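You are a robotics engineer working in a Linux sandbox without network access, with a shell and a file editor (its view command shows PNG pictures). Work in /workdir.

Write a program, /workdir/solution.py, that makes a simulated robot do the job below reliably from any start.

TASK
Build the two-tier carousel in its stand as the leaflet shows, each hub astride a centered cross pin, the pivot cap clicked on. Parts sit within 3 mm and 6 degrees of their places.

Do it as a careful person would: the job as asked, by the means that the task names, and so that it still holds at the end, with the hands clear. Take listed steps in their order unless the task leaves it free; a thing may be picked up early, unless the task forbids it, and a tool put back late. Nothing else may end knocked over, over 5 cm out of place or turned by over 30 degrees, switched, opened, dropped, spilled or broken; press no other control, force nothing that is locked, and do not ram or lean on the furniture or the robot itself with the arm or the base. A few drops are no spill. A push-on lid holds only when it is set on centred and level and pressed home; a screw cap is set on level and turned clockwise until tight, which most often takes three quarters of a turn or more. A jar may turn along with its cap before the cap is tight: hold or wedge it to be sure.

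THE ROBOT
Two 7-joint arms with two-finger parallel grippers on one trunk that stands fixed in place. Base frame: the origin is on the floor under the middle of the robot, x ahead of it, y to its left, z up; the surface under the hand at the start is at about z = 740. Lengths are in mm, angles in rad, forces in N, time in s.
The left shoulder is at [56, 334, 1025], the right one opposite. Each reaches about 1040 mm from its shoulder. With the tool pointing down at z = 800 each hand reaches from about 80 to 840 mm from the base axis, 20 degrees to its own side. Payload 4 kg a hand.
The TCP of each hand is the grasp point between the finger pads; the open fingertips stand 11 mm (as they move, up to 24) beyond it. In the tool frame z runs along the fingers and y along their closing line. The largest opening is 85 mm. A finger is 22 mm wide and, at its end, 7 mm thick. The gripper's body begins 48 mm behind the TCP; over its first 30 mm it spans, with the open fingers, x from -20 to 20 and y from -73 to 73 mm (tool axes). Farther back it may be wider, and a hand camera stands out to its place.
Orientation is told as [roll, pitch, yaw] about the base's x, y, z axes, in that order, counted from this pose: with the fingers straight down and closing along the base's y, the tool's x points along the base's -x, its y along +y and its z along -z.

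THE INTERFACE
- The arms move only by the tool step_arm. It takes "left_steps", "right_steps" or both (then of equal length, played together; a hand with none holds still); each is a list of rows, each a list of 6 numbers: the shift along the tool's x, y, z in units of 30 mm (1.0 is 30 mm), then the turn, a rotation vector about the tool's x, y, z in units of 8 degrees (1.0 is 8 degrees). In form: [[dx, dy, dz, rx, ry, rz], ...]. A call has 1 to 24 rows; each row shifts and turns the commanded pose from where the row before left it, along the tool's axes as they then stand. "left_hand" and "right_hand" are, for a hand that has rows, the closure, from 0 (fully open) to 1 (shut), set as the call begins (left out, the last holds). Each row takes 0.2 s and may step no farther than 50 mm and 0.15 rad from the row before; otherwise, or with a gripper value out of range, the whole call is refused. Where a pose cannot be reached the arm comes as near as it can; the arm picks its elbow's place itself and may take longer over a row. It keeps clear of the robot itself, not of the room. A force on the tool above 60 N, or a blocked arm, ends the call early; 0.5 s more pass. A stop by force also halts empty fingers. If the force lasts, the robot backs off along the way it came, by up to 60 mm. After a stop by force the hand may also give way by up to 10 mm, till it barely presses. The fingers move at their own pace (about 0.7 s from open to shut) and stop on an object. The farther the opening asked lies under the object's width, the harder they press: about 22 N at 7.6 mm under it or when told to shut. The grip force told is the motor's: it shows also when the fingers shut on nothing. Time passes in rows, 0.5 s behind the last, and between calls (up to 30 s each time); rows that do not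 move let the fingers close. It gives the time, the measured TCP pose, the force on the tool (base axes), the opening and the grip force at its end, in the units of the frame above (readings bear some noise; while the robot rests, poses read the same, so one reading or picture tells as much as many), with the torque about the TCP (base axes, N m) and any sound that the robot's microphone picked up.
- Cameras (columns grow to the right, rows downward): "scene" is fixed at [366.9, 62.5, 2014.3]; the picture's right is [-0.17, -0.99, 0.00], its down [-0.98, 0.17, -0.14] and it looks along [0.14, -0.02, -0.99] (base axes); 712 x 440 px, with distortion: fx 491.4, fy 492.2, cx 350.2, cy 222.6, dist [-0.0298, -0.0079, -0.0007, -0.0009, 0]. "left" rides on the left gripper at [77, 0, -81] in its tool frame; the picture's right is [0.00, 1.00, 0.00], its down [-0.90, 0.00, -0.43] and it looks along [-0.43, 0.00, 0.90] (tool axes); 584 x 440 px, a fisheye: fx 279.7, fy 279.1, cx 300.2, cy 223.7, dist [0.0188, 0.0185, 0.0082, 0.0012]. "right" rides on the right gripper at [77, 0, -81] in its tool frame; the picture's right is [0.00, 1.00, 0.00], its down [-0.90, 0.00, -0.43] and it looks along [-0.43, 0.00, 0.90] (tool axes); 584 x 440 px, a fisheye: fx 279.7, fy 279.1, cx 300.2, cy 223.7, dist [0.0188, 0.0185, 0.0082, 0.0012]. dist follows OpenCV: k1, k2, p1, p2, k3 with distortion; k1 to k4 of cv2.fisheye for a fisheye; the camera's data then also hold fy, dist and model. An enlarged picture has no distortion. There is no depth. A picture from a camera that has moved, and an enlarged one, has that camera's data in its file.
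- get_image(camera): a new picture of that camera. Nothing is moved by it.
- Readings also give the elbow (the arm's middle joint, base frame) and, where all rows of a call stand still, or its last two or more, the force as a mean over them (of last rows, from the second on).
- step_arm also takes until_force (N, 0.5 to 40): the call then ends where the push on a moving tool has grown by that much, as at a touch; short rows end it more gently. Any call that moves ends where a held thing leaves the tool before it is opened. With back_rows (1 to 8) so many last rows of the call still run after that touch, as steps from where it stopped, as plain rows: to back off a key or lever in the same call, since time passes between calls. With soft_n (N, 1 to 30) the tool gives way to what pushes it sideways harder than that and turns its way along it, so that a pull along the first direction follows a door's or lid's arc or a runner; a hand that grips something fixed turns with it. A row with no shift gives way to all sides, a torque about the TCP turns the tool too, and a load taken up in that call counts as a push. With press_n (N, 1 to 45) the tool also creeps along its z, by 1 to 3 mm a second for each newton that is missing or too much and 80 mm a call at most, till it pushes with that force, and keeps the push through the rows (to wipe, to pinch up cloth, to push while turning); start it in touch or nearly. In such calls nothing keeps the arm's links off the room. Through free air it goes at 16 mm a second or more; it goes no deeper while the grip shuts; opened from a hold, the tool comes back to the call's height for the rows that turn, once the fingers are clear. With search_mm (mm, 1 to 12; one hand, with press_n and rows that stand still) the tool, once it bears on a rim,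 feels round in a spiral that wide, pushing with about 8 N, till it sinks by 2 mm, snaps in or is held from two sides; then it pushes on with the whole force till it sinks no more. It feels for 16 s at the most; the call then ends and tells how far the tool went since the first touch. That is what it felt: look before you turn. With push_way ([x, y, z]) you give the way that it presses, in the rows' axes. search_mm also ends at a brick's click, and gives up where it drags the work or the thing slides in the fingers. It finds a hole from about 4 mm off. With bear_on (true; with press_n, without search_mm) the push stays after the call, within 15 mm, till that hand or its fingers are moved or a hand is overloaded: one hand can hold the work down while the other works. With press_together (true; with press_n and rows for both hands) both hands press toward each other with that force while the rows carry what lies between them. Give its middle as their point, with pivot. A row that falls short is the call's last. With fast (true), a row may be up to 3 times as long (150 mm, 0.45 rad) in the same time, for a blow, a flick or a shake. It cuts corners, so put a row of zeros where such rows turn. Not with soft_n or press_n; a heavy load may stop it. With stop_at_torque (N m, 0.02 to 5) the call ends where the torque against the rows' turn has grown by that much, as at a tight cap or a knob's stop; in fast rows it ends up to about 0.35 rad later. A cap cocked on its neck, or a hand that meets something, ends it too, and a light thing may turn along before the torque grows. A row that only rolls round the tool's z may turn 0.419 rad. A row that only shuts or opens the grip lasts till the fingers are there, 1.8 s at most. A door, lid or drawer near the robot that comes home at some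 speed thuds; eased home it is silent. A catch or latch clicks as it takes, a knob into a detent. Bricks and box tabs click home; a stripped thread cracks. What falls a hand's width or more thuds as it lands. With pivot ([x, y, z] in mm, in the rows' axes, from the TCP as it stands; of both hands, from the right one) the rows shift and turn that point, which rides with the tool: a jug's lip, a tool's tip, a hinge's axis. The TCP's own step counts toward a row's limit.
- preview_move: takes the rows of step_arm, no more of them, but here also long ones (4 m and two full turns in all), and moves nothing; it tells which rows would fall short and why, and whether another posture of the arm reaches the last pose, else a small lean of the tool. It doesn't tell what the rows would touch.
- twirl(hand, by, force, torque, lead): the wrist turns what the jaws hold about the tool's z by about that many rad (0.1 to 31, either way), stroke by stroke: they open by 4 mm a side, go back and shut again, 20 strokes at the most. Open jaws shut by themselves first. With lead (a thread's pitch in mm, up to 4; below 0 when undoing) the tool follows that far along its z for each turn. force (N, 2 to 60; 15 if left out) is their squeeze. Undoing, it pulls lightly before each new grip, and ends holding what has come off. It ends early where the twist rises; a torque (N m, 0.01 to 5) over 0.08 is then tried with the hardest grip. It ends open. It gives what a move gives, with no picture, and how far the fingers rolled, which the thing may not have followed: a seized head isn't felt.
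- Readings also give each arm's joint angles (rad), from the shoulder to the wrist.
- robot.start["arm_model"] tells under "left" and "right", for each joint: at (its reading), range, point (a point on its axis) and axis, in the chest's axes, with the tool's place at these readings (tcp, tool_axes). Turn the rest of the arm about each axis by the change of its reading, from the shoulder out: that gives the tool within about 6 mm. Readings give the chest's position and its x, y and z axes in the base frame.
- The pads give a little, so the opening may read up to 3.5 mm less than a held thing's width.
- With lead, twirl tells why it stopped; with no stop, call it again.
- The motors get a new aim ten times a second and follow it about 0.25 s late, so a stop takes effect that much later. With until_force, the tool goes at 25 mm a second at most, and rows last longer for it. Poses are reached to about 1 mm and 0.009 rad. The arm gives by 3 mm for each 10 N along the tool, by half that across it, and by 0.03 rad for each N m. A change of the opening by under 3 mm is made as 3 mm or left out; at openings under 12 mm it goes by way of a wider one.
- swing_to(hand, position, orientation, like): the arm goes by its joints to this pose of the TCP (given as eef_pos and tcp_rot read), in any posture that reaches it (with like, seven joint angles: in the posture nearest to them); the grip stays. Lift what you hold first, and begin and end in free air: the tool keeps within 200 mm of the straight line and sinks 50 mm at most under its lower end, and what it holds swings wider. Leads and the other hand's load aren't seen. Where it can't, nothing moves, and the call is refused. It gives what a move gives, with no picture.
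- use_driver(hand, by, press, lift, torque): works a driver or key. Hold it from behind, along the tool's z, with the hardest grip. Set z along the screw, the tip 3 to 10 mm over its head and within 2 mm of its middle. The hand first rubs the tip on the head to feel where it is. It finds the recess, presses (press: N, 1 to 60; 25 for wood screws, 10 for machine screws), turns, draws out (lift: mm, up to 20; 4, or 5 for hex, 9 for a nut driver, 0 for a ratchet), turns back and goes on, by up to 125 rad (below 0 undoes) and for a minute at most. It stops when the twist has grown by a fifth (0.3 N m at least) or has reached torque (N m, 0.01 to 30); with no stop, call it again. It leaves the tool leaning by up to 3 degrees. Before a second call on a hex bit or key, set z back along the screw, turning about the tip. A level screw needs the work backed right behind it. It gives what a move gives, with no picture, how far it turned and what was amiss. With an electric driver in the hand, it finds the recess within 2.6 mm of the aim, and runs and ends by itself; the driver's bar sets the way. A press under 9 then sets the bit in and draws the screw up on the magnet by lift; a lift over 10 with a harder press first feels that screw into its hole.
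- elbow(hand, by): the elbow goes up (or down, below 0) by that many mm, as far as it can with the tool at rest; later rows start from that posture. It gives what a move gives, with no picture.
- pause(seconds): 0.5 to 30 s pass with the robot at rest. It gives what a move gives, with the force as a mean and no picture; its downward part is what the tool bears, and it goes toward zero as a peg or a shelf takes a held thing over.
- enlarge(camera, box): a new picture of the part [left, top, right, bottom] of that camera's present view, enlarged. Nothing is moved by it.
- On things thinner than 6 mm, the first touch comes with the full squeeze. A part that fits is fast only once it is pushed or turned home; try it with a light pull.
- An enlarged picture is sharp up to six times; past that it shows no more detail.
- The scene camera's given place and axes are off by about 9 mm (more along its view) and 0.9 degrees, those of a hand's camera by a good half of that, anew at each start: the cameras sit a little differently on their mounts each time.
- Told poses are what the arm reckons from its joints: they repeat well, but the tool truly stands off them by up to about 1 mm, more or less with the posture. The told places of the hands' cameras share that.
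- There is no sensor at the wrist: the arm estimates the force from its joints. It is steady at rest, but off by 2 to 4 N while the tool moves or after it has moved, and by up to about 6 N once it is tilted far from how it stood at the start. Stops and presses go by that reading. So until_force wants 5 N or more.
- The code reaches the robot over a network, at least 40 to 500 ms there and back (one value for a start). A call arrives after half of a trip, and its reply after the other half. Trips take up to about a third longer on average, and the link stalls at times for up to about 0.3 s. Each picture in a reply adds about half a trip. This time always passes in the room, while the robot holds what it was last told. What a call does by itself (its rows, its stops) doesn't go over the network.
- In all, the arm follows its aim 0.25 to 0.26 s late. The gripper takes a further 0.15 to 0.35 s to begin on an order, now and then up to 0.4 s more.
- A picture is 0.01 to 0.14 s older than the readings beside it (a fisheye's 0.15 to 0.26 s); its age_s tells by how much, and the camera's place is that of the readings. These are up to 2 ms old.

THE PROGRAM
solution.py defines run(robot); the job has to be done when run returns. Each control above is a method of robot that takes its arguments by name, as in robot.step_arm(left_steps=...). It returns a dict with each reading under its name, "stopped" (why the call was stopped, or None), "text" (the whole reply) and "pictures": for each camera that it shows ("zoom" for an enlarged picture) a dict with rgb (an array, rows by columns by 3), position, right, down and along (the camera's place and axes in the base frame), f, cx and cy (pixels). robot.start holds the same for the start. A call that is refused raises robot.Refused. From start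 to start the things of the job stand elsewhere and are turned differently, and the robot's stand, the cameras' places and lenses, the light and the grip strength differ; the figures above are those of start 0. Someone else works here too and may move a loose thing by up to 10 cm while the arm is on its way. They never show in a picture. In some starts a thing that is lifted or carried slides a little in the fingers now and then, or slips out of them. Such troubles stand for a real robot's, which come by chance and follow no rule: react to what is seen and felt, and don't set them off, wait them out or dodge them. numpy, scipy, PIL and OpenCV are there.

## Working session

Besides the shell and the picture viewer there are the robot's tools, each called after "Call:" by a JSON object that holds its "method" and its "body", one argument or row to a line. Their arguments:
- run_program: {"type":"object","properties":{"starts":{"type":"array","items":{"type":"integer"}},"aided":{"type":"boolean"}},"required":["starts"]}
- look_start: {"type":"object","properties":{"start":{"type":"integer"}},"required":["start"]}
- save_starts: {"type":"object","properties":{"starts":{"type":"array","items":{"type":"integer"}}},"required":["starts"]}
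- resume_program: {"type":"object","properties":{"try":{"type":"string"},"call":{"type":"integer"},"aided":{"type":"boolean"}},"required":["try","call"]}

Start 0 reads:
time: 0.0
left_eef_pos: [449.0, 306.8, 1050.9]
left_tcp_rot: [0.0, -0.002, 0.0]
left_force: [0.0, 0.0, 0.0]
left_moment: [0.0, 0.0, 0.0]
left_width: 85.1
left_grasp_force: 0.0
left_joint angles: [-0.82, 0.536, -1.396, 1.588, 0.531, 1.466, 2.532]
left_elbow: [195.0, 489.9, 1390.2]
right_eef_pos: [374.1, -38.7, 1072.3]
right_tcp_rot: [-0.002, 0.002, 0.0]
right_force: [0.0, 0.0, 0.0]
right_moment: [0.0, 0.0, 0.0]
right_width: 85.1
right_grasp_force: 0.0
right_joint angles: [0.705, 0.286, -0.054, 1.435, 0.016, 1.422, 2.382]
right_elbow: [154.1, -257.0, 1429.1]
chest position: [-0.1, -0.0, 1024.7]
chest axes: [[1.0, 0.0, 0.0], [0.0, 1.0, 0.0], [0.0, 0.0, 1.0]]
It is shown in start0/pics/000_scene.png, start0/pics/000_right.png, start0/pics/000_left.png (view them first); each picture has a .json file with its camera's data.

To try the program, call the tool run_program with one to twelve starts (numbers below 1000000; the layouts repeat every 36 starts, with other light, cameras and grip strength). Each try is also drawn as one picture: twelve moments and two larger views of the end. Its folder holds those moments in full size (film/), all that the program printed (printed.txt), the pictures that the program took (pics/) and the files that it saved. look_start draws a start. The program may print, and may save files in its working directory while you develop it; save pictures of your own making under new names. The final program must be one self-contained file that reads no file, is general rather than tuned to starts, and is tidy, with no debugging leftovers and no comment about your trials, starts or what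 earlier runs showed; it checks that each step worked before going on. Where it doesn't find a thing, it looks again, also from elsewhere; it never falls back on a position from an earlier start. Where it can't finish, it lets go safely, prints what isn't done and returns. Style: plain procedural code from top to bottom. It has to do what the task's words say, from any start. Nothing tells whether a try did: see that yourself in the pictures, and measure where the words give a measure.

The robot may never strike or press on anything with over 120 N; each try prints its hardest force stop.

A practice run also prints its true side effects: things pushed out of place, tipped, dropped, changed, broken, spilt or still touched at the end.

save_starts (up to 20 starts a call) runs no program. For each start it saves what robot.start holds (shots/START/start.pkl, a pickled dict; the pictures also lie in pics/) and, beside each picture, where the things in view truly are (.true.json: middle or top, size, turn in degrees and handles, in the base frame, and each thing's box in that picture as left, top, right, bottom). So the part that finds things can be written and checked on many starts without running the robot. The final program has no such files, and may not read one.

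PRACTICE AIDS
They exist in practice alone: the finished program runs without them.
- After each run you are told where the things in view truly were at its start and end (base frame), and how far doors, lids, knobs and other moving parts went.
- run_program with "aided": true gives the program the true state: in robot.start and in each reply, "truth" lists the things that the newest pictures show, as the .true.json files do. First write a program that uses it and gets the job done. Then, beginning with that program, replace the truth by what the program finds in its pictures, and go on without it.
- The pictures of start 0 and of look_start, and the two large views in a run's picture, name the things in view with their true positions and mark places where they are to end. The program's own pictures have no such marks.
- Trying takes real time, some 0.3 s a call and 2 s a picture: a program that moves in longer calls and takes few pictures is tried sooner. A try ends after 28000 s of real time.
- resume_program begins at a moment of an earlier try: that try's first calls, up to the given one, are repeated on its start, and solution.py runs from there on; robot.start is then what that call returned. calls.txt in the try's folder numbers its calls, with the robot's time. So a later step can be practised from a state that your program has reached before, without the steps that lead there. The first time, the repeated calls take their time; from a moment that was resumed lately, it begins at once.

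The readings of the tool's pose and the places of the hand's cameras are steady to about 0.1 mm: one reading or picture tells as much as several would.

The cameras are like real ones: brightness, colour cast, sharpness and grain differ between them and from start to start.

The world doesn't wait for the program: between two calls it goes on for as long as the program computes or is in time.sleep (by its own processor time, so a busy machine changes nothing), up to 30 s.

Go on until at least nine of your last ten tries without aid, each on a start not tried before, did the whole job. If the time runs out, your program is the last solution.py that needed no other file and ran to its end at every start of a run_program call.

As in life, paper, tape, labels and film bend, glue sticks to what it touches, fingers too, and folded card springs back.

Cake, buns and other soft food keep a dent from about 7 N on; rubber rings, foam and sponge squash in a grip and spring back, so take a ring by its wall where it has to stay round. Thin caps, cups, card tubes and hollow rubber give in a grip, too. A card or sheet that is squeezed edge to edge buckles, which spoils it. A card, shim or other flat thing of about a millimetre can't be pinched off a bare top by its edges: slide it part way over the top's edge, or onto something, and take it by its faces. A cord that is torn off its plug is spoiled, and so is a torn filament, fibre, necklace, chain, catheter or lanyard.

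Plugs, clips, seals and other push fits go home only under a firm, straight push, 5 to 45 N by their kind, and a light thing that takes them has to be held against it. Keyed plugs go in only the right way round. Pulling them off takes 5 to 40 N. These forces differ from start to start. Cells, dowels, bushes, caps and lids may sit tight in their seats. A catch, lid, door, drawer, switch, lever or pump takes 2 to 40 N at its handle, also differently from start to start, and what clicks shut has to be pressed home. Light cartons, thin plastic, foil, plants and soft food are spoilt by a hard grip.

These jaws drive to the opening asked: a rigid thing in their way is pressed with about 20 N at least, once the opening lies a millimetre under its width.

```bash
cd /workdir && ls -laR . | head -50 && cat start0/pics/*.json && nproc && free -g && python3 -c "import cv2, numpy, scipy; print(cv2.__version__, numpy.__version__, scipy.__version__)"
```

```text
.:
total 16
drwxr-xr-x  4 agent agent 4096 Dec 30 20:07 .
drwxr-xr-x 22 root  root  4096 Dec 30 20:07 ..
drwxr-xr-x  2 agent agent 4096 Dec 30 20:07 pics
drwxr-xr-x  3 agent agent 4096 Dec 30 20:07 start0

./pics:
total 8
drwxr-xr-x 2 agent agent 4096 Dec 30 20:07 .
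drwxr-xr-x 4 agent agent 4096 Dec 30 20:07 ..

./start0:
total 12
drwxr-xr-x 3 agent agent 4096 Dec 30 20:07 .
drwxr-xr-x 4 agent agent 4096 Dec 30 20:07 ..
drwxr-xr-x 2 agent agent 4096 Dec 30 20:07 pics

./start0/pics:
total 1240
drwxr-xr-x 2 agent agent   4096 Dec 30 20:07 .
drwxr-xr-x 3 agent agent   4096 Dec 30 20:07 ..
-rw-r--r-- 1 agent agent    264 Jan  1  1970 000_left.json
-rw-r--r-- 1 agent agent 368760 Jan  1  1970 000_left.png
-rw-r--r-- 1 agent agent    268 Jan  1  1970 000_right.json
-rw-r--r-- 1 agent agent 365989 Jan  1  1970 000_right.png
-rw-r--r-- 1 agent agent    276 Jan  1  1970 000_scene.json
-rw-r--r-- 1 agent agent 506633 Jan  1  1970 000_scene.png
{"position": [372.2, 306.4, 1131.5], "right": [0.001, 1.0, 0.0004], "down": [0.9017, -0.0011, 0.4323], "along": [0.4323, 0.0, -0.9017], "f": 279.7, "cx": 300.2, "cy": 223.7, "fy": 279.1, "dist": [0.0188, 0.0185, 0.0082, 0.0012], "model": "fisheye", "age_s": 0.216}{"position": [296.8, -39.0, 1153.6], "right": [0.0011, 1.0, -0.0003], "down": [0.903, -0.0009, 0.4297], "along": [0.4297, -0.0008, -0.903], "f": 279.7, "cx": 300.2, "cy": 223.7, "fy": 279.1, "dist": [0.0188, 0.0185, 0.0082, 0.0012], "model": "fisheye", "age_s": 0.207}{"position": [366.9, 62.5, 2014.3], "right": [-0.1708, -0.9853, 0.0], "down": [-0.9751, 0.169, -0.1434], "along": [0.1413, -0.0245, -0.9897], "f": 491.4, "cx": 350.2, "cy": 222.6, "fy": 492.2, "dist": [-0.0298, -0.0079, -0.0007, -0.0009, 0], "model": "radial", "age_s": 0.053}2
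               total        used        free      shared  buff/cache   available
Mem:               3           0           3           0           0           3
Swap:              0           0           0
4.12.0 2.3.5 1.16.1
```

View /workdir/start0/pics/000_scene.png

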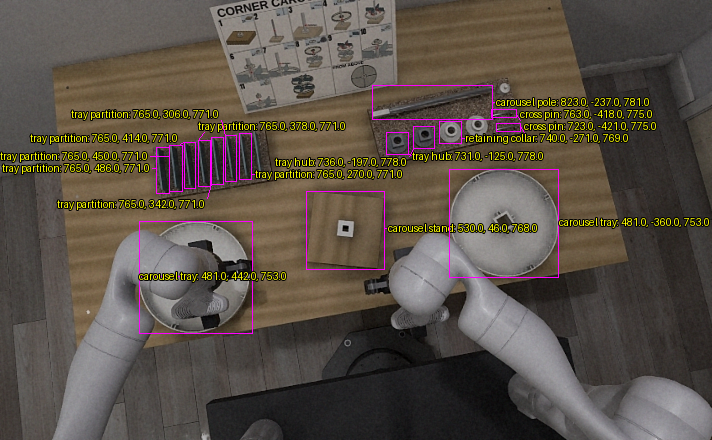

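View /workdir/start0/pics/000_right.png

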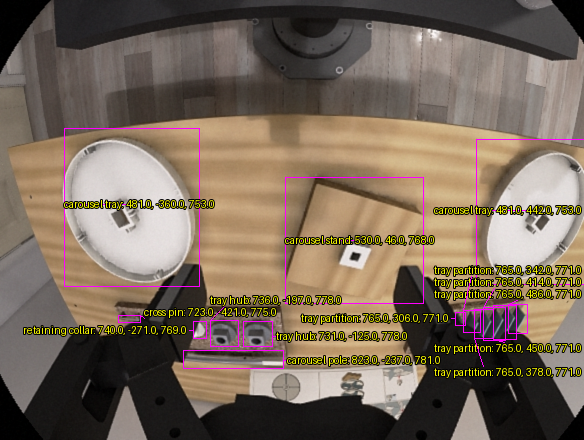

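View /workdir/start0/pics/000_left.png

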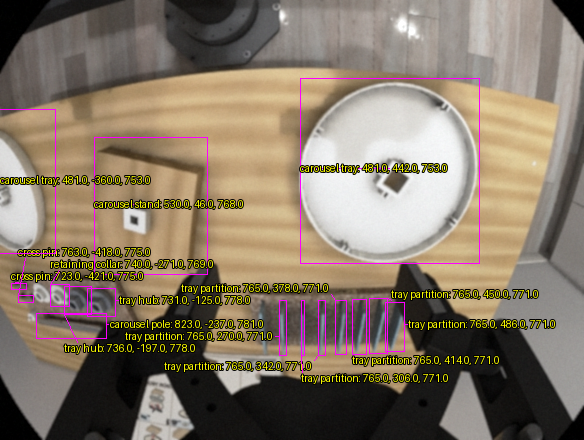

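Call:
{"method": "save_starts", "body": {
  "starts": [0,1,2,3,4,5,6,7,8,9,10,11,12,13,14,15,16,17,18,19]
}}

```text
shots/0: start.pkl, pics/000_scene.true.json, pics/000_right.true.json, pics/000_left.true.json
shots/1: start.pkl, pics/000_scene.true.json, pics/000_right.true.json, pics/000_left.true.json
shots/2: start.pkl, pics/000_scene.true.json, pics/000_right.true.json, pics/000_left.true.json
shots/3: start.pkl, pics/000_scene.true.json, pics/000_right.true.json, pics/000_left.true.json
shots/4: start.pkl, pics/000_scene.true.json, pics/000_right.true.json, pics/000_left.true.json
shots/5: start.pkl, pics/000_scene.true.json, pics/000_right.true.json, pics/000_left.true.json
shots/6: start.pkl, pics/000_scene.true.json, pics/000_right.true.json, pics/000_left.true.json
shots/7: start.pkl, pics/000_scene.true.json, pics/000_right.true.json, pics/000_left.true.json
shots/8: start.pkl, pics/000_scene.true.json, pics/000_right.true.json, pics/000_left.true.json
shots/9: start.pkl, pics/000_scene.true.json, pics/000_right.true.json, pics/000_left.true.json
shots/10: start.pkl, pics/000_scene.true.json, pics/000_right.true.json, pics/000_left.true.json
shots/11: start.pkl, pics/000_scene.true.json, pics/000_right.true.json, pics/000_left.true.json
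shots/12: start.pkl, pics/000_scene.true.json, pics/000_right.true.json, pics/000_left.true.json
shots/13: start.pkl, pics/000_scene.true.json, pics/000_right.true.json, pics/000_left.true.json
shots/14: start.pkl, pics/000_scene.true.json, pics/000_right.true.json, pics/000_left.true.json
shots/15: start.pkl, pics/000_scene.true.json, pics/000_right.true.json, pics/000_left.true.json
shots/16: start.pkl, pics/000_scene.true.json, pics/000_right.true.json, pics/000_left.true.json
shots/17: start.pkl, pics/000_scene.true.json, pics/000_right.true.json, pics/000_left.true.json
shots/18: start.pkl, pics/000_scene.true.json, pics/000_right.true.json, pics/000_left.true.json
shots/19: start.pkl, pics/000_scene.true.json, pics/000_right.true.json, pics/000_left.true.json
```

Call:
{"method": "look_start", "body": {
  "start": 1
}}

```text
time: 0.0
left_eef_pos: [306.8, 575.9, 1055.9]
left_tcp_rot: [0.0, 0.0, 0.0]
left_force: [0.0, 0.0, 0.0]
left_moment: [0.0, 0.0, 0.0]
left_width: 85.3
left_grasp_force: 0.1
left_joint angles: [-0.787, 0.105, 0.002, 1.716, -0.002, 1.321, -2.353]
left_elbow: [87.0, 364.9, 1443.1]
right_eef_pos: [422.2, -182.8, 1082.4]
right_tcp_rot: [0.0, 0.0, 0.0]
right_force: [0.0, 0.0, 0.0]
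right_moment: [0.0, 0.0, 0.0]
right_width: 85.3
right_grasp_force: 0.1
right_joint angles: [-0.222, 0.276, -0.803, 1.506, 0.199, 1.442, 2.553]
right_elbow: [166.1, -360.9, 1431.1]
chest position: [-0.1, -0.2, 1024.8]
chest axes: [[1.0, 0.0, 0.0], [0.0, 1.0, 0.0], [0.0, 0.0, 1.0]]
pictures: runs/002_start1/pics/000_scene.png, runs/002_start1/pics/000_right.png, runs/002_start1/pics/000_left.png
```

```bash
cd /workdir && cat shots/0/pics/000_scene.true.json; echo; ls shots/0 shots/0/pics; python3 -c "
import pickle
s=pickle.load(open('shots/0/start.pkl','rb'))
for k,v in s.items():
    if k!='pictures': print(k, v)
print({k:list(v.keys()) for k,v in s['pictures'].items()})
"
```

```text
{"time_s": 0.0, "things": [{"name": "carousel stand", "centre": [530.0, 46.0, 768.0], "size": [180.0, 180.0, 56.0], "yaw": 164.0, "tilt": 0, "foot_top_z": [740.0, 796.0], "box": [306, 191, 384, 269]}, {"name": "carousel pole", "centre": [823.0, -237.0, 781.0], "size": [19.0, 19.0, 323.0], "yaw": 3.0, "tilt": 90, "foot_top_z": [772.0, 791.0], "box": [372, 85, 492, 119]}, {"name": "cross pin", "centre": [723.0, -421.0, 775.0], "size": [66.0, 6.0, 6.0], "yaw": -87.0, "tilt": 0, "foot_top_z": [772.0, 778.0], "box": [496, 123, 520, 131]}, {"name": "tray hub", "centre": [731.0, -125.0, 778.0], "size": [56.0, 56.0, 36.0], "yaw": -87.0, "tilt": 0, "foot_top_z": [760.0, 796.0], "box": [386, 132, 408, 154]}, {"name": "carousel tray", "centre": [481.0, 442.0, 753.0], "size": [280.0, 280.0, 26.0], "yaw": -121.0, "tilt": 0, "foot_top_z": [740.0, 766.0], "box": [139, 221, 252, 333]}, {"name": "tray partition", "centre": [765.0, 486.0, 771.0], "size": [113.0, 5.0, 50.0], "yaw": 0.0, "tilt": 0, "foot_top_z": [746.0, 796.0], "box": [156, 147, 169, 193]}, {"name": "tray partition", "centre": [765.0, 450.0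, 771.0], "size": [113.0, 5.0, 50.0], "yaw": 0.0, "tilt": 0, "foot_top_z": [746.0, 796.0], "box": [169, 145, 182, 191]}, {"name": "tray partition", "centre": [765.0, 414.0, 771.0], "size": [113.0, 5.0, 50.0], "yaw": 0.0, "tilt": 0, "foot_top_z": [746.0, 796.0], "box": [184, 142, 195, 188]}, {"name": "tray partition", "centre": [765.0, 378.0, 771.0], "size": [113.0, 5.0, 50.0], "yaw": 0.0, "tilt": 0, "foot_top_z": [746.0, 796.0], "box": [198, 140, 210, 186]}, {"name": "retaining collar", "centre": [740.0, -271.0, 769.0], "size": [58.0, 58.0, 18.0], "yaw": -87.0, "tilt": 0, "foot_top_z": [760.0, 778.0], "box": [439, 121, 461, 143]}, {"name": "cross pin", "centre": [763.0, -418.0, 775.0], "size": [66.0, 6.0, 6.0], "yaw": -87.0, "tilt": 0, "foot_top_z": [772.0, 778.0], "box": [491, 109, 516, 117]}, {"name": "tray hub", "centre": [736.0, -197.0, 778.0], "size": [56.0, 56.0, 36.0], "yaw": -87.0, "tilt": 0, "foot_top_z": [760.0, 796.0], "box": [413, 126, 434, 148]}, {"name": "carousel tray", "centre": [481.0, -360.0, 753.0], "size": [280.0, 280.0, 26.0], "yaw": 20.0, "tilt": 0, "foot_top_z": [740.0, 766.0], "box": [449, 169, 558, 277]}, {"name": "tray partition", "centre": [765.0, 342.0, 771.0], "size": [113.0, 5.0, 50.0], "yaw": 0.0, "tilt": 0, "foot_top_z": [746.0, 796.0], "box": [211, 137, 223, 184]}, {"name": "tray partition", "centre": [765.0, 306.0, 771.0], "size": [113.0, 5.0, 50.0], "yaw": 0.0, "tilt": 0, "foot_top_z": [746.0, 796.0], "box": [225, 135, 236, 181]}, {"name": "tray partition", "centre": [765.0, 270.0, 771.0], "size": [113.0, 5.0, 50.0], "yaw": 0.0, "tilt": 0, "foot_top_z": [746.0, 796.0], "box": [239, 133, 251, 179]}]}
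shots/0:
pics
start.pkl

shots/0/pics:
000_left.json
000_left.png
000_left.true.json
000_right.json
000_right.png
000_right.true.json
000_scene.json
000_scene.png
000_scene.true.json
stopped None
text time: 0.0
left_eef_pos: [449.0, 306.8, 1050.9]
left_tcp_rot: [0.0, -0.002, 0.0]
left_force: [0.0, 0.0, 0.0]
left_moment: [0.0, 0.0, 0.0]
left_width: 85.1
left_grasp_force: 0.0
left_joint angles: [-0.82, 0.536, -1.396, 1.588, 0.531, 1.466, 2.532]
left_elbow: [195.0, 489.9, 1390.2]
right_eef_pos: [374.1, -38.7, 1072.3]
right_tcp_rot: [-0.002, 0.002, 0.0]
right_force: [0.0, 0.0, 0.0]
right_moment: [0.0, 0.0, 0.0]
right_width: 85.1
right_grasp_force: 0.0
right_joint angles: [0.705, 0.286, -0.054, 1.435, 0.016, 1.422, 2.382]
right_elbow: [154.1, -257.0, 1429.1]
chest position: [-0.1, -0.0, 1024.7]
chest axes: [[1.0, 0.0, 0.0], [0.0, 1.0, 0.0], [0.0, 0.0, 1.0]]
time 0.0
left_eef_pos [449.0, 306.8, 1050.9]
left_tcp_rot [0.0, -0.002, 0.0]
left_force [0.0, 0.0, 0.0]
left_moment [0.0, 0.0, 0.0]
left_width 85.1
left_grasp_force 0.0
left_joint angles [-0.82, 0.536, -1.396, 1.588, 0.531, 1.466, 2.532]
left_elbow [195.0, 489.9, 1390.2]
right_eef_pos [374.1, -38.7, 1072.3]
right_tcp_rot [-0.002, 0.002, 0.0]
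right_force [0.0, 0.0, 0.0]
right_moment [0.0, 0.0, 0.0]
right_width 85.1
right_grasp_force 0.0
right_joint angles [0.705, 0.286, -0.054, 1.435, 0.016, 1.422, 2.382]
right_elbow [154.1, -257.0, 1429.1]
chest position [-0.1, -0.0, 1024.7]
chest axes [[1.0, 0.0, 0.0], [0.0, 1.0, 0.0], [0.0, 0.0, 1.0]]
arm_model {'left': {'at': [-0.821, 0.53564, -1.39661, 1.58877, 0.53093, 1.46538, 2.5323], 'range': [[-3.05433, 3.05433], [-2.19911, 2.19911], [-3.05433, 3.05433], [0.03491, 2.53073], [-3.05433, 3.05433], [-2.04204, 2.04204], [-3.05433, 3.05433]], 'point': [[60.0, 330.0, -128.4], [56.1, 333.7, 0.0], [124.6, 416.6, 180.9], [194.9, 490.5, 365.0], [362.1, 367.2, 346.6], [448.4, 306.8, 335.6], [448.6, 306.7, 168.1]], 'axis': [[0.0, 0.0, -1.0], [-0.7318, 0.6815, 0.0], [0.3479, 0.3735, 0.8599], [0.4504, 0.7378, -0.5027], [0.8159, -0.5688, -0.1038], [0.572, 0.8203, 0.0009], [0.0017, -0.0001, -1.0]], 'slides': [False, False, False, False, False, False, False], 'tcp': [448.9, 306.7, 26.1], 'tool_axes': [[-1.0, -0.0003, -0.0017], [-0.0003, 1.0, -0.0001], [0.0017, -0.0001, -1.0]]}, 'right': {'at': [0.70511, 0.28588, -0.0548, 1.43501, 0.01571, 1.42244, 2.38185], 'range': [[-3.05433, 3.05433], [-2.19911, 2.19911], [-3.05433, 3.05433], [0.03491, 2.53073], [-3.05433, 3.05433], [-2.04204, 2.04204], [-3.05433, 3.05433]], 'point': [[60.0, -330.0, -128.4], [63.5, -334.1, 0.0], [112.8, -300.5, 201.8], [153.6, -257.4, 403.8], [298.6, -110.8, 372.8], [374.4, -38.5, 357.0], [374.1, -38.5, 189.6]], 'axis': [[0.0, 0.0, 1.0], [-0.6482, 0.7615, 0.0], [-0.2147, -0.1828, -0.9594], [-0.6872, 0.7263, 0.0155], [-0.7167, -0.6813, 0.1491], [-0.689, 0.7248, 0.0], [0.001, 0.0009, 1.0]], 'slides': [False, False, False, False, False, False, False], 'tcp': [374.0, -38.6, 47.5], 'tool_axes': [[-1.0, -0.0003, 0.001],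 [-0.0003, 1.0, -0.0009], [-0.001, -0.0009, -1.0]]}}
{'scene': ['position', 'right', 'down', 'along', 'f', 'cx', 'cy', 'fy', 'dist', 'model', 'age_s', 'rgb'], 'right': ['position', 'right', 'down', 'along', 'f', 'cx', 'cy', 'fy', 'dist', 'model', 'age_s', 'rgb'], 'left': ['position', 'right', 'down', 'along', 'f', 'cx', 'cy', 'fy', 'dist', 'model', 'age_s', 'rgb']}
```

View /workdir/runs/002_start1/pics/000_scene.png

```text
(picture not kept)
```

```bash
cd /workdir && cat > solution.py <<'EOF'
import numpy as np
def run(robot):
    for box in ([205,0,405,120],[360,70,530,170],[140,120,280,200],[440,160,570,280],[300,185,390,275]):
        r = robot.enlarge(camera="scene", box=box)
        print(r["text"])
        print({k:(v if k!='rgb' else v.shape) for k,v in r["pictures"]["zoom"].items()})
EOF
python3 - <<'EOF'
import json,glob
import collections
for s in range(20):
    d={}
    for c in ('scene','left','right'):
        for t in json.load(open(f'/workdir/shots/{s}/pics/000_{c}.true.json'))['things']:
            d[(t['name'],tuple(t['centre']))]=t
    print('--',s)
    for k,t in sorted(d.items()):
        print('  ',t['name'],t['centre'],t['size'],t['yaw'],t['tilt'],t['foot_top_z'], {a:b for a,b in t.items() if a not in('name','centre','size','yaw','tilt','foot_top_z','box')})
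    if s>3: break
EOF
```

```text
-- 0
   carousel pole [823.0, -237.0, 781.0] [19.0, 19.0, 323.0] 3.0 90 [772.0, 791.0] {}
   carousel stand [530.0, 46.0, 768.0] [180.0, 180.0, 56.0] 164.0 0 [740.0, 796.0] {}
   carousel tray [481.0, -360.0, 753.0] [280.0, 280.0, 26.0] 20.0 0 [740.0, 766.0] {}
   carousel tray [481.0, 442.0, 753.0] [280.0, 280.0, 26.0] -121.0 0 [740.0, 766.0] {}
   cross pin [723.0, -421.0, 775.0] [66.0, 6.0, 6.0] -87.0 0 [772.0, 778.0] {}
   cross pin [763.0, -418.0, 775.0] [66.0, 6.0, 6.0] -87.0 0 [772.0, 778.0] {}
   retaining collar [740.0, -271.0, 769.0] [58.0, 58.0, 18.0] -87.0 0 [760.0, 778.0] {}
   tray hub [731.0, -125.0, 778.0] [56.0, 56.0, 36.0] -87.0 0 [760.0, 796.0] {}
   tray hub [736.0, -197.0, 778.0] [56.0, 56.0, 36.0] -87.0 0 [760.0, 796.0] {}
   tray partition [765.0, 270.0, 771.0] [113.0, 5.0, 50.0] 0.0 0 [746.0, 796.0] {}
   tray partition [765.0, 306.0, 771.0] [113.0, 5.0, 50.0] 0.0 0 [746.0, 796.0] {}
   tray partition [765.0, 342.0, 771.0] [113.0, 5.0, 50.0] 0.0 0 [746.0, 796.0] {}
   tray partition [765.0, 378.0, 771.0] [113.0, 5.0, 50.0] 0.0 0 [746.0, 796.0] {}
   tray partition [765.0, 414.0, 771.0] [113.0, 5.0, 50.0] 0.0 0 [746.0, 796.0] {}
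   tray partition [765.0, 450.0, 771.0] [113.0, 5.0, 50.0] 0.0 0 [746.0, 796.0] {}
   tray partition [765.0, 486.0, 771.0] [113.0, 5.0, 50.0] 0.0 0 [746.0, 796.0] {}
-- 1
   carousel pole [777.0, -365.0, 781.0] [19.0, 19.0, 323.0] 0.0 90 [772.0, 791.0] {}
   carousel stand [489.0, -49.0, 768.0] [180.0, 180.0, 56.0] 60.0 0 [740.0, 796.0] {}
   carousel tray [420.0, 308.0, 753.0] [280.0, 280.0, 26.0] -146.0 0 [740.0, 766.0] {}
   carousel tray [430.0, -444.0, 753.0] [280.0, 280.0, 26.0] 125.0 0 [740.0, 766.0] {}
   cross pin [669.0, -543.0, 775.0] [66.0, 6.0, 6.0] -90.0 0 [772.0, 778.0] {}
   cross pin [709.0, -543.0, 775.0] [66.0, 6.0, 6.0] -90.0 0 [772.0, 778.0] {}
   retaining collar [693.0, -395.0, 769.0] [58.0, 58.0, 18.0] -90.0 0 [760.0, 778.0] {}
   tray hub [692.0, -321.0, 778.0] [56.0, 56.0, 36.0] -90.0 0 [760.0, 796.0] {}
   tray hub [692.0, -248.0, 778.0] [56.0, 56.0, 36.0] -90.0 0 [760.0, 796.0] {}
   tray partition [714.0, 335.0, 771.0] [113.0, 5.0, 50.0] 1.0 0 [746.0, 796.0] {}
   tray partition [715.0, 299.0, 771.0] [113.0, 5.0, 50.0] 1.0 0 [746.0, 796.0] {}
   tray partition [716.0, 227.0, 771.0] [113.0, 5.0, 50.0] 1.0 0 [746.0, 796.0] {}
   tray partition [716.0, 263.0, 771.0] [113.0, 5.0, 50.0] 1.0 0 [746.0, 796.0] {}
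   tray partition [717.0, 191.0, 771.0] [113.0, 5.0, 50.0] 1.0 0 [746.0, 796.0] {}
   tray partition [718.0, 155.0, 771.0] [113.0, 5.0, 50.0] 1.0 0 [746.0, 796.0] {}
   tray partition [719.0, 119.0, 771.0] [113.0, 5.0, 50.0] 1.0 0 [746.0, 796.0] {}
-- 2
   carousel pole [671.0, -375.0, 781.0] [19.0, 19.0, 323.0] -5.0 90 [772.0, 791.0] {}
   carousel stand [364.0, -95.0, 768.0] [180.0, 180.0, 56.0] -41.0 0 [740.0, 796.0] {}
   carousel tray [335.0, 274.0, 753.0] [280.0, 280.0, 26.0] 125.0 0 [740.0, 766.0] {}
   carousel tray [340.0, -408.0, 753.0] [280.0, 280.0, 26.0] -91.0 0 [740.0, 766.0] {}
   cross pin [545.0, -542.0, 775.0] [66.0, 6.0, 6.0] -95.0 0 [772.0, 778.0] {}
   cross pin [585.0, -546.0, 775.0] [66.0, 6.0, 6.0] -95.0 0 [772.0, 778.0] {}
   retaining collar [584.0, -397.0, 769.0] [58.0, 58.0, 18.0] -95.0 0 [760.0, 778.0] {}
   tray hub [590.0, -323.0, 778.0] [56.0, 56.0, 36.0] -95.0 0 [760.0, 796.0] {}
   tray hub [597.0, -250.0, 778.0] [56.0, 56.0, 36.0] -95.0 0 [760.0, 796.0] {}
   tray partition [615.0, 120.0, 771.0] [113.0, 5.0, 50.0] 0.0 0 [746.0, 796.0] {}
   tray partition [615.0, 156.0, 771.0] [113.0, 5.0, 50.0] 0.0 0 [746.0, 796.0] {}
   tray partition [615.0, 192.0, 771.0] [113.0, 5.0, 50.0] 0.0 0 [746.0, 796.0] {}
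   tray partition [615.0, 228.0, 771.0] [113.0, 5.0, 50.0] 0.0 0 [746.0, 796.0] {}
   tray partition [615.0, 264.0, 771.0] [113.0, 5.0, 50.0] 0.0 0 [746.0, 796.0] {}
   tray partition [615.0, 300.0, 771.0] [113.0, 5.0, 50.0] 0.0 0 [746.0, 796.0] {}
   tray partition [615.0, 336.0, 771.0] [113.0, 5.0, 50.0] 0.0 0 [746.0, 796.0] {}
-- 3
   carousel pole [836.0, -303.0, 781.0] [19.0, 19.0, 323.0] -1.0 90 [772.0, 791.0] {}
   carousel stand [470.0, -72.0, 768.0] [180.0, 180.0, 56.0] -153.0 0 [740.0, 796.0] {}
   carousel tray [489.0, 381.0, 753.0] [280.0, 280.0, 26.0] -100.0 0 [740.0, 766.0] {}
   carousel tray [496.0, -409.0, 753.0] [280.0, 280.0, 26.0] 27.0 0 [740.0, 766.0] {}
   cross pin [722.0, -478.0, 775.0] [66.0, 6.0, 6.0] -91.0 0 [772.0, 778.0] {}
   cross pin [762.0, -479.0, 775.0] [66.0, 6.0, 6.0] -91.0 0 [772.0, 778.0] {}
   retaining collar [751.0, -331.0, 769.0] [58.0, 58.0, 18.0] -91.0 0 [760.0, 778.0] {}
   tray hub [752.0, -257.0, 778.0] [56.0, 56.0, 36.0] -91.0 0 [760.0, 796.0] {}
   tray hub [754.0, -184.0, 778.0] [56.0, 56.0, 36.0] -91.0 0 [760.0, 796.0] {}
   tray partition [765.0, 170.0, 771.0] [113.0, 5.0, 50.0] 0.0 0 [746.0, 796.0] {}
   tray partition [765.0, 206.0, 771.0] [113.0, 5.0, 50.0] 0.0 0 [746.0, 796.0] {}
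   tray partition [765.0, 242.0, 771.0] [113.0, 5.0, 50.0] 0.0 0 [746.0, 796.0] {}
   tray partition [765.0, 278.0, 771.0] [113.0, 5.0, 50.0] 0.0 0 [746.0, 796.0] {}
   tray partition [765.0, 314.0, 771.0] [113.0, 5.0, 50.0] 0.0 0 [746.0, 796.0] {}
   tray partition [765.0, 350.0, 771.0] [113.0, 5.0, 50.0] 0.0 0 [746.0, 796.0] {}
   tray partition [765.0, 386.0, 771.0] [113.0, 5.0, 50.0] 0.0 0 [746.0, 796.0] {}
-- 4
   carousel pole [827.0, -340.0, 781.0] [19.0, 19.0, 323.0] 3.0 90 [772.0, 791.0] {}
   carousel stand [505.0, -86.0, 768.0] [180.0, 180.0, 56.0] 102.0 0 [740.0, 796.0] {}
   carousel tray [493.0, -420.0, 753.0] [280.0, 280.0, 26.0] 160.0 0 [740.0, 766.0] {}
   carousel tray [495.0, 320.0, 753.0] [280.0, 280.0, 26.0] -174.0 0 [740.0, 766.0] {}
   cross pin [726.0, -523.0, 775.0] [66.0, 6.0, 6.0] -87.0 0 [772.0, 778.0] {}
   cross pin [766.0, -521.0, 775.0] [66.0, 6.0, 6.0] -87.0 0 [772.0, 778.0] {}
   retaining collar [744.0, -374.0, 769.0] [58.0, 58.0, 18.0] -87.0 0 [760.0, 778.0] {}
   tray hub [737.0, -227.0, 778.0] [56.0, 56.0, 36.0] -87.0 0 [760.0, 796.0] {}
   tray hub [740.0, -300.0, 778.0] [56.0, 56.0, 36.0] -87.0 0 [760.0, 796.0] {}
   tray partition [765.0, 170.0, 771.0] [113.0, 5.0, 50.0] 0.0 0 [746.0, 796.0] {}
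   tray partition [765.0, 206.0, 771.0] [113.0, 5.0, 50.0] 0.0 0 [746.0, 796.0] {}
   tray partition [765.0, 242.0, 771.0] [113.0, 5.0, 50.0] 0.0 0 [746.0, 796.0] {}
   tray partition [765.0, 278.0, 771.0] [113.0, 5.0, 50.0] 0.0 0 [746.0, 796.0] {}
   tray partition [765.0, 314.0, 771.0] [113.0, 5.0, 50.0] 0.0 0 [746.0, 796.0] {}
   tray partition [765.0, 350.0, 771.0] [113.0, 5.0, 50.0] 0.0 0 [746.0, 796.0] {}
   tray partition [765.0, 386.0, 771.0] [113.0, 5.0, 50.0] 0.0 0 [746.0, 796.0] {}
```

Call:
{"method": "run_program", "body": {
  "starts": [0],
  "aided": true
}}

```text
start 0: the program ran to its end; ended at 2 s after 5 calls; force stops 0; side effects: none; picture: runs/003_start0/film.png
truly, at the start (base frame, mm): carousel stand middle [530.0, 46.0, 768.0], turned 164.0 degrees; carousel pole middle [823.0, -237.0, 781.0], turned 3.0 degrees; cross pin middle [723.0, -421.0, 775.0], turned -87.0 degrees; tray hub middle [731.0, -125.0, 778.0], turned -87.0 degrees; carousel tray middle [481.0, 442.0, 753.0], turned -121.0 degrees; tray partition middle [765.0, 486.0, 771.0], turned 0.0 degrees; tray partition middle [765.0, 450.0, 771.0], turned 0.0 degrees; tray partition middle [765.0, 414.0, 771.0], turned 0.0 degrees; tray partition middle [765.0, 378.0, 771.0], turned 0.0 degrees; retaining collar middle [740.0, -271.0, 769.0], turned -87.0 degrees; cross pin middle [763.0, -418.0, 775.0], turned -87.0 degrees; tray hub middle [736.0, -197.0, 778.0], turned -87.0 degrees; carousel tray middle [481.0, -360.0, 753.0], turned 20.0 degrees; tray partition middle [765.0, 342.0, 771.0], turned 0.0 degrees; tray partition middle [765.0, 306.0, 771.0], turned 0.0 degrees; tray partition middle [765.0, 270.0, 771.0], turned 0.0 degrees
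truly, at the end (base frame, mm): carousel stand middle [530.0, 46.0, 768.0], turned 164.0 degrees; carousel pole middle [823.0, -237.0, 781.0], turned 3.0 degrees; cross pin middle [723.0, -421.0, 775.0], turned -87.0 degrees; tray hub middle [731.0, -125.0, 778.0], turned -87.0 degrees; carousel tray middle [481.0, 442.0, 753.0], turned -121.0 degrees; tray partition middle [765.0, 486.0, 771.0], turned 0.0 degrees; tray partition middle [765.0, 450.0, 771.0], turned 0.0 degrees; tray partition middle [765.0, 414.0, 771.0], turned 0.0 degrees; tray partition middle [765.0, 378.0, 771.0], turned 0.0 degrees; retaining collar middle [740.0, -271.0, 769.0], turned -87.0 degrees; cross pin middle [763.0, -418.0, 775.0], turned -87.0 degrees; tray hub middle [736.0, -197.0, 778.0], turned -87.0 degrees; carousel tray middle [481.0, -360.0, 753.0], turned 20.0 degrees; tray partition middle [765.0, 342.0, 771.0], turned 0.0 degrees; tray partition middle [765.0, 306.0, 771.0], turned 0.0 degrees; tray partition middle [765.0, 270.0, 771.0], turned 0.0 degrees
3.53 times; it has an f, cx and cy of its own
{'position': array([ 366.9,   62.5, 2014.3]), 'right': array([-0.1708, -0.9853,  0.    ]), 'down': array([-0.9751,  0.169 , -0.1434]), 'along': array([ 0.1413, -0.0245, -0.9897]), 'f': 1735.7, 'cx': 516.6, 'cy': 798.0, 'age_s': 0.044, 'rgb': (443, 712, 3)}
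4.15 times; it has an f, cx and cy of its own
{'position': array([ 366.9,   62.5, 2014.3]), 'right': array([-0.1708, -0.9853,  0.    ]), 'down': array([-0.9751,  0.169 , -0.1434]), 'along': array([ 0.1413, -0.0245, -0.9897]), 'f': 2039.8, 'cx': -40.8, 'cy': 648.6, 'age_s': 0.036, 'rgb': (443, 712, 3)}
5.04 times; it has an f, cx and cy of its own
{'position': array([ 366.9,   62.5, 2014.3]), 'right': array([-0.1708, -0.9853,  0.    ]), 'down': array([-0.9751,  0.169 , -0.1434]), 'along': array([ 0.1413, -0.0245, -0.9897]), 'f': 2477.6, 'cx': 1066.0, 'cy': 537.6, 'age_s': 0.029, 'rgb': (443, 712, 3)}
3.67 times; it has an f, cx and cy of its own
{'position': array([ 366.9,   62.5, 2014.3]), 'right': array([-0.1708, -0.9853,  0.    ]), 'down': array([-0.9751,  0.169 , -0.1434]), 'along': array([ 0.1413, -0.0245, -0.9897]), 'f': 1801.8, 'cx': -215.5, 'cy': 230.5, 'age_s': 0.054, 'rgb': (443, 712, 3)}
4.92 times; it has an f, cx and cy of its own
{'position': array([ 366.9,   62.5, 2014.3]), 'right': array([-0.1708, -0.9853,  0.    ]), 'down': array([-0.9751,  0.169 , -0.1434]), 'along': array([ 0.1413, -0.0245, -0.9897]), 'f': 2419.4, 'cx': 381.5, 'cy': 184.8, 'age_s': 0.046, 'rgb': (443, 712, 3)}
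```

```bash
cd /workdir && ls -R runs/003_start0 | head -50; cat runs/003_start0/calls.txt
```

```text
runs/003_start0:
calls.txt
film
film.png
pics
printed.txt
solution.py

runs/003_start0/film:
00_0s.png
01_0s.png
02_0s.png
03_0s.png
04_0s.png
05_0s.png
06_2s.png
07_2s.png
08_2s.png
09_2s.png
10_2s.png
11_2s.png

runs/003_start0/pics:
000_left.json
000_left.png
000_right.json
000_right.png
000_scene.json
000_scene.png
001_zoom.json
001_zoom.png
002_zoom.json
002_zoom.png
003_zoom.json
003_zoom.png
004_zoom.json
004_zoom.png
005_zoom.json
005_zoom.png
1 0.2 s enlarge
2 0.7 s enlarge
3 1.2 s enlarge
4 1.7 s enlarge
5 2.1 s enlarge
```

View /workdir/runs/003_start0/film.png

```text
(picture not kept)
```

View /workdir/runs/003_start0/pics/001_zoom.png

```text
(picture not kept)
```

View /workdir/runs/003_start0/pics/002_zoom.png

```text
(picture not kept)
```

View /workdir/runs/003_start0/pics/003_zoom.png

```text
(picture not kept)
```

View /workdir/runs/003_start0/pics/004_zoom.png

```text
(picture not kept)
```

```bash
mkdir -p /workdir/dev && cd /workdir && cat > dev/lib0.py <<'EOF'
import numpy as np, cv2, math
from scipy.spatial.transform import Rotation as Rot
R0 = np.diag([-1.0, 1.0, -1.0])
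def rot(roll=0, pitch=0, yaw=0):
    return Rot.from_euler("xyz", [roll, pitch, yaw]).as_matrix() @ R0
def rpy(R):
    return Rot.from_matrix(R @ R0).as_euler("xyz")
S = {}
def note(r):
    S["last"] = r
    return r
def pose(h):
    r = S["last"]
    return np.array(r[h + "_eef_pos"], float), rot(*r[h + "_tcp_rot"])
def rows_to(p0, Ra, p1, Rb, step=40.0, turn=0.13):
    rv = Rot.from_matrix(Ra.T @ Rb).as_rotvec()
    n = max(1, math.ceil(np.linalg.norm(p1 - p0) / step), math.ceil(np.linalg.norm(rv) / turn))
    rows = []
    for i in range(n):
        Ri = Ra @ Rot.from_rotvec(rv * i / n).as_matrix()
        rows.append(list(Ri.T @ (p1 - p0) / n / 30) + list(rv / n / math.radians(8)))
    return [[float(v) for v in r] for r in rows]
def move(robot, h, p, R=None, grip=None, step=40.0, **kw):
    p0, Ra = pose(h)
    rows = rows_to(p0, Ra, np.array(p, float), Ra if R is None else R, step)
    for i in range(0, len(rows), 24):
        a = {h + "_steps": rows[i:i + 24]}
        if grip is not None: a[h + "_hand"] = grip
        r = note(robot.step_arm(**a, **kw))
        if r["stopped"]: break
    return r
def show(h, tag=""):
    r = S["last"]
    print(tag, "t", r["time"], r[h+"_eef_pos"], r[h+"_tcp_rot"], "F", r[h+"_force"], "M", r[h+"_moment"], "w", r[h+"_width"], r[h+"_grasp_force"], "q", r[h+"_joint angles"], r["stopped"])
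EOF
cat dev/lib0.py > solution.py && cat >> solution.py <<'EOF'
def run(robot):
    note(robot.start)
    r = move(robot, "right", [720, 60, 960], rot(0, -0.6, 0))
    print(r["text"]); print(r["pictures"].keys())
    r = robot.get_image(camera="right"); print(r["text"], r.keys())
    for box in ([100,20,300,170],[280,20,480,170],[100,140,300,290],[280,140,480,290]):
        r = robot.enlarge(camera="right", box=box)
    r = move(robot, "right", [700, -160, 900], rot(0, 0, 0)); show("right")
    robot.get_image(camera="right")
    robot.enlarge(camera="right", box=[150,100,450,330])
    r = move(robot, "right", [720, -380, 900], rot(0, 0, 0)); show("right")
    robot.get_image(camera="right")
    robot.enlarge(camera="right", box=[150,100,450,330])
EOF
```

```text
(no output)
```

Call:
{"method": "run_program", "body": {
  "starts": [0],
  "aided": true
}}

```text
start 0: the program ran to its end; ended at 12 s after 12 calls; force stops 0; side effects: none; picture: runs/004_start0/film.png
truly, at the start (base frame, mm): carousel stand middle [530.0, 46.0, 768.0], turned 164.0 degrees; carousel pole middle [823.0, -237.0, 781.0], turned 3.0 degrees; cross pin middle [723.0, -421.0, 775.0], turned -87.0 degrees; tray hub middle [731.0, -125.0, 778.0], turned -87.0 degrees; carousel tray middle [481.0, 442.0, 753.0], turned -121.0 degrees; tray partition middle [765.0, 486.0, 771.0], turned 0.0 degrees; tray partition middle [765.0, 450.0, 771.0], turned 0.0 degrees; tray partition middle [765.0, 414.0, 771.0], turned 0.0 degrees; tray partition middle [765.0, 378.0, 771.0], turned 0.0 degrees; retaining collar middle [740.0, -271.0, 769.0], turned -87.0 degrees; cross pin middle [763.0, -418.0, 775.0], turned -87.0 degrees; tray hub middle [736.0, -197.0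, 778.0], turned -87.0 degrees; carousel tray middle [481.0, -360.0, 753.0], turned 20.0 degrees; tray partition middle [765.0, 342.0, 771.0], turned 0.0 degrees; tray partition middle [765.0, 306.0, 771.0], turned 0.0 degrees; tray partition middle [765.0, 270.0, 771.0], turned 0.0 degrees
truly, at the end (base frame, mm): carousel stand middle [530.0, 46.0, 768.0], turned 164.0 degrees; carousel pole middle [823.0, -237.0, 781.0], turned 3.0 degrees; cross pin middle [723.0, -421.0, 775.0], turned -87.0 degrees; tray hub middle [731.0, -125.0, 778.0], turned -87.0 degrees; carousel tray middle [481.0, 442.0, 753.0], turned -121.0 degrees; tray partition middle [765.0, 486.0, 771.0], turned 0.0 degrees; tray partition middle [765.0, 450.0, 771.0], turned 0.0 degrees; tray partition middle [765.0, 414.0, 771.0], turned 0.0 degrees; tray partition middle [765.0, 378.0, 771.0], turned 0.0 degrees; retaining collar middle [740.0, -271.0, 769.0], turned -87.0 degrees; cross pin middle [763.0, -418.0, 775.0], turned -87.0 degrees; tray hub middle [736.0, -197.0, 778.0], turned -87.0 degrees; carousel tray middle [481.0, -360.0, 753.0], turned 20.0 degrees; tray partition middle [765.0, 342.0, 771.0], turned 0.0 degrees; tray partition middle [765.0, 306.0, 771.0], turned 0.0 degrees; tray partition middle [765.0, 270.0, 771.0], turned 0.0 degrees
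time: 2.9
left_eef_pos: [449.0, 306.8, 1050.9]
left_tcp_rot: [0.0, -0.002, 0.0]
left_force: [0.6, 0.5, 0.0]
left_moment: [-0.03, -0.01, 0.1]
left_width: 85.1
left_grasp_force: 0.0
left_joint angles: [-0.82, 0.536, -1.396, 1.588, 0.531, 1.464, 2.532]
left_elbow: [195.0, 489.9, 1390.2]
right_eef_pos: [719.3, 60.6, 959.7]
right_tcp_rot: [0.003, -0.6, 0.0]
right_force: [-0.3, -2.2, -1.8]
right_moment: [0.09, -0.04, 0.08]
right_width: 85.1
right_grasp_force: 0.0
right_joint angles: [0.723, 0.859, 0.113, 0.984, 0.365, 0.846, 2.293]
right_elbow: [303.1, -122.9, 1299.0]
right joints allow a turn about the tool's z of: [6.109, -0.873]
chest position: [-0.1, -0.0, 1024.7]
chest axes: [[1.0, 0.0, 0.0], [0.0, 1.0, 0.0], [0.0, 0.0, 1.0]]
dict_keys([])
taken dict_keys(['stopped', 'text', 'taken', 'truth', 'pictures'])
 t 7.5 [700.1, -160.4, 901.0] [0.003, -0.003, 0.002] F [1.3, -1.8, -0.4] M [0.38, 0.24, 0.18] w 85.1 0.2 q [0.218, 0.99, -0.119, 0.735, 0.098, 1.417, 2.847] None
 t 10.5 [720.0, -379.6, 902.3] [-0.003, -0.003, -0.002] F [-0.3, 0.0, -0.1] M [0.08, -0.16, 0.31] w 85.1 0.0 q [-0.208, 1.019, -0.435, 0.726, 0.374, 1.447, 3.061] None
```

```bash
cd /workdir && ls runs/004_start0/pics; cat > dev/mont.py <<'EOF'
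import sys, cv2, numpy as np
def mont(files, out, cols=2, scale=1.0, flip=False, gain=1.0):
    ims=[cv2.imread(f) for f in files]
    if flip: ims=[im[::-1,::-1] for im in ims]
    ims=[cv2.resize(im,None,fx=scale,fy=scale,interpolation=cv2.INTER_AREA if scale<1 else cv2.INTER_CUBIC) for im in ims]
    h=max(i.shape[0] for i in ims); w=max(i.shape[1] for i in ims)
    rows=(len(ims)+cols-1)//cols
    M=np.zeros((rows*h,cols*w,3),np.uint8)
    for k,im in enumerate(ims):
        im=np.clip(im.astype(float)*gain,0,255).astype(np.uint8)
        cv2.putText(im,files[k].split('/')[-1][:-4],(3,12),0,0.4,(0,255,255),1)
        M[k//cols*h:k//cols*h+im.shape[0],k%cols*w:k%cols*w+im.shape[1]]=im
    cv2.imwrite(out,M)
if __name__=="__main__":
    import argparse
    ap=argparse.ArgumentParser(); ap.add_argument('files',nargs='+'); ap.add_argument('-o',default='/workdir/dev/m.png'); ap.add_argument('-c',type=int,default=2); ap.add_argument('-s',type=float,default=1.0); ap.add_argument('-f',action='store_true'); ap.add_argument('-g',type=float,default=1.0)
    a=ap.parse_args(); mont(a.files,a.o,a.c,a.s,a.f,a.g)
EOF
P=runs/004_start0/pics; python3 dev/mont.py -f $P/001_right.png $P/002_zoom.png $P/003_zoom.png $P/004_zoom.png $P/005_zoom.png -c 2
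```

```text
000_left.json
000_left.png
000_right.json
000_right.png
000_scene.json
000_scene.png
002_right.json
002_right.png
003_zoom.json
003_zoom.png
004_zoom.json
004_zoom.png
005_zoom.json
005_zoom.png
006_zoom.json
006_zoom.png
009_right.json
009_right.png
010_zoom.json
010_zoom.png
013_right.json
013_right.png
014_zoom.json
014_zoom.png[ WARN:0@0.020] global loadsave.cpp:275 findDecoder imread_('runs/004_start0/pics/001_right.png'): can't open/read file: check file path/integrity
[ WARN:0@0.020] global loadsave.cpp:275 findDecoder imread_('runs/004_start0/pics/002_zoom.png'): can't open/read file: check file path/integrity
Traceback (most recent call last):
  File "/workdir/dev/mont.py", line 17, in <module>
    a=ap.parse_args(); mont(a.files,a.o,a.c,a.s,a.f,a.g)
                       ~~~~^^^^^^^^^^^^^^^^^^^^^^^^^^^^^
  File "/workdir/dev/mont.py", line 4, in mont
    if flip: ims=[im[::-1,::-1] for im in ims]
                  ~~^^^^^^^^^^^
TypeError: 'NoneType' object is not subscriptable
```

View /workdir/dev/m.png

```text
The path /workdir/dev/m.png does not exist. Please provide a valid path.
```

```bash
cd /workdir && P=runs/004_start0/pics; python3 dev/mont.py -f $P/005_zoom.png $P/006_zoom.png $P/003_zoom.png $P/004_zoom.png $P/002_right.png -c 2
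```

```text
(no output)
```

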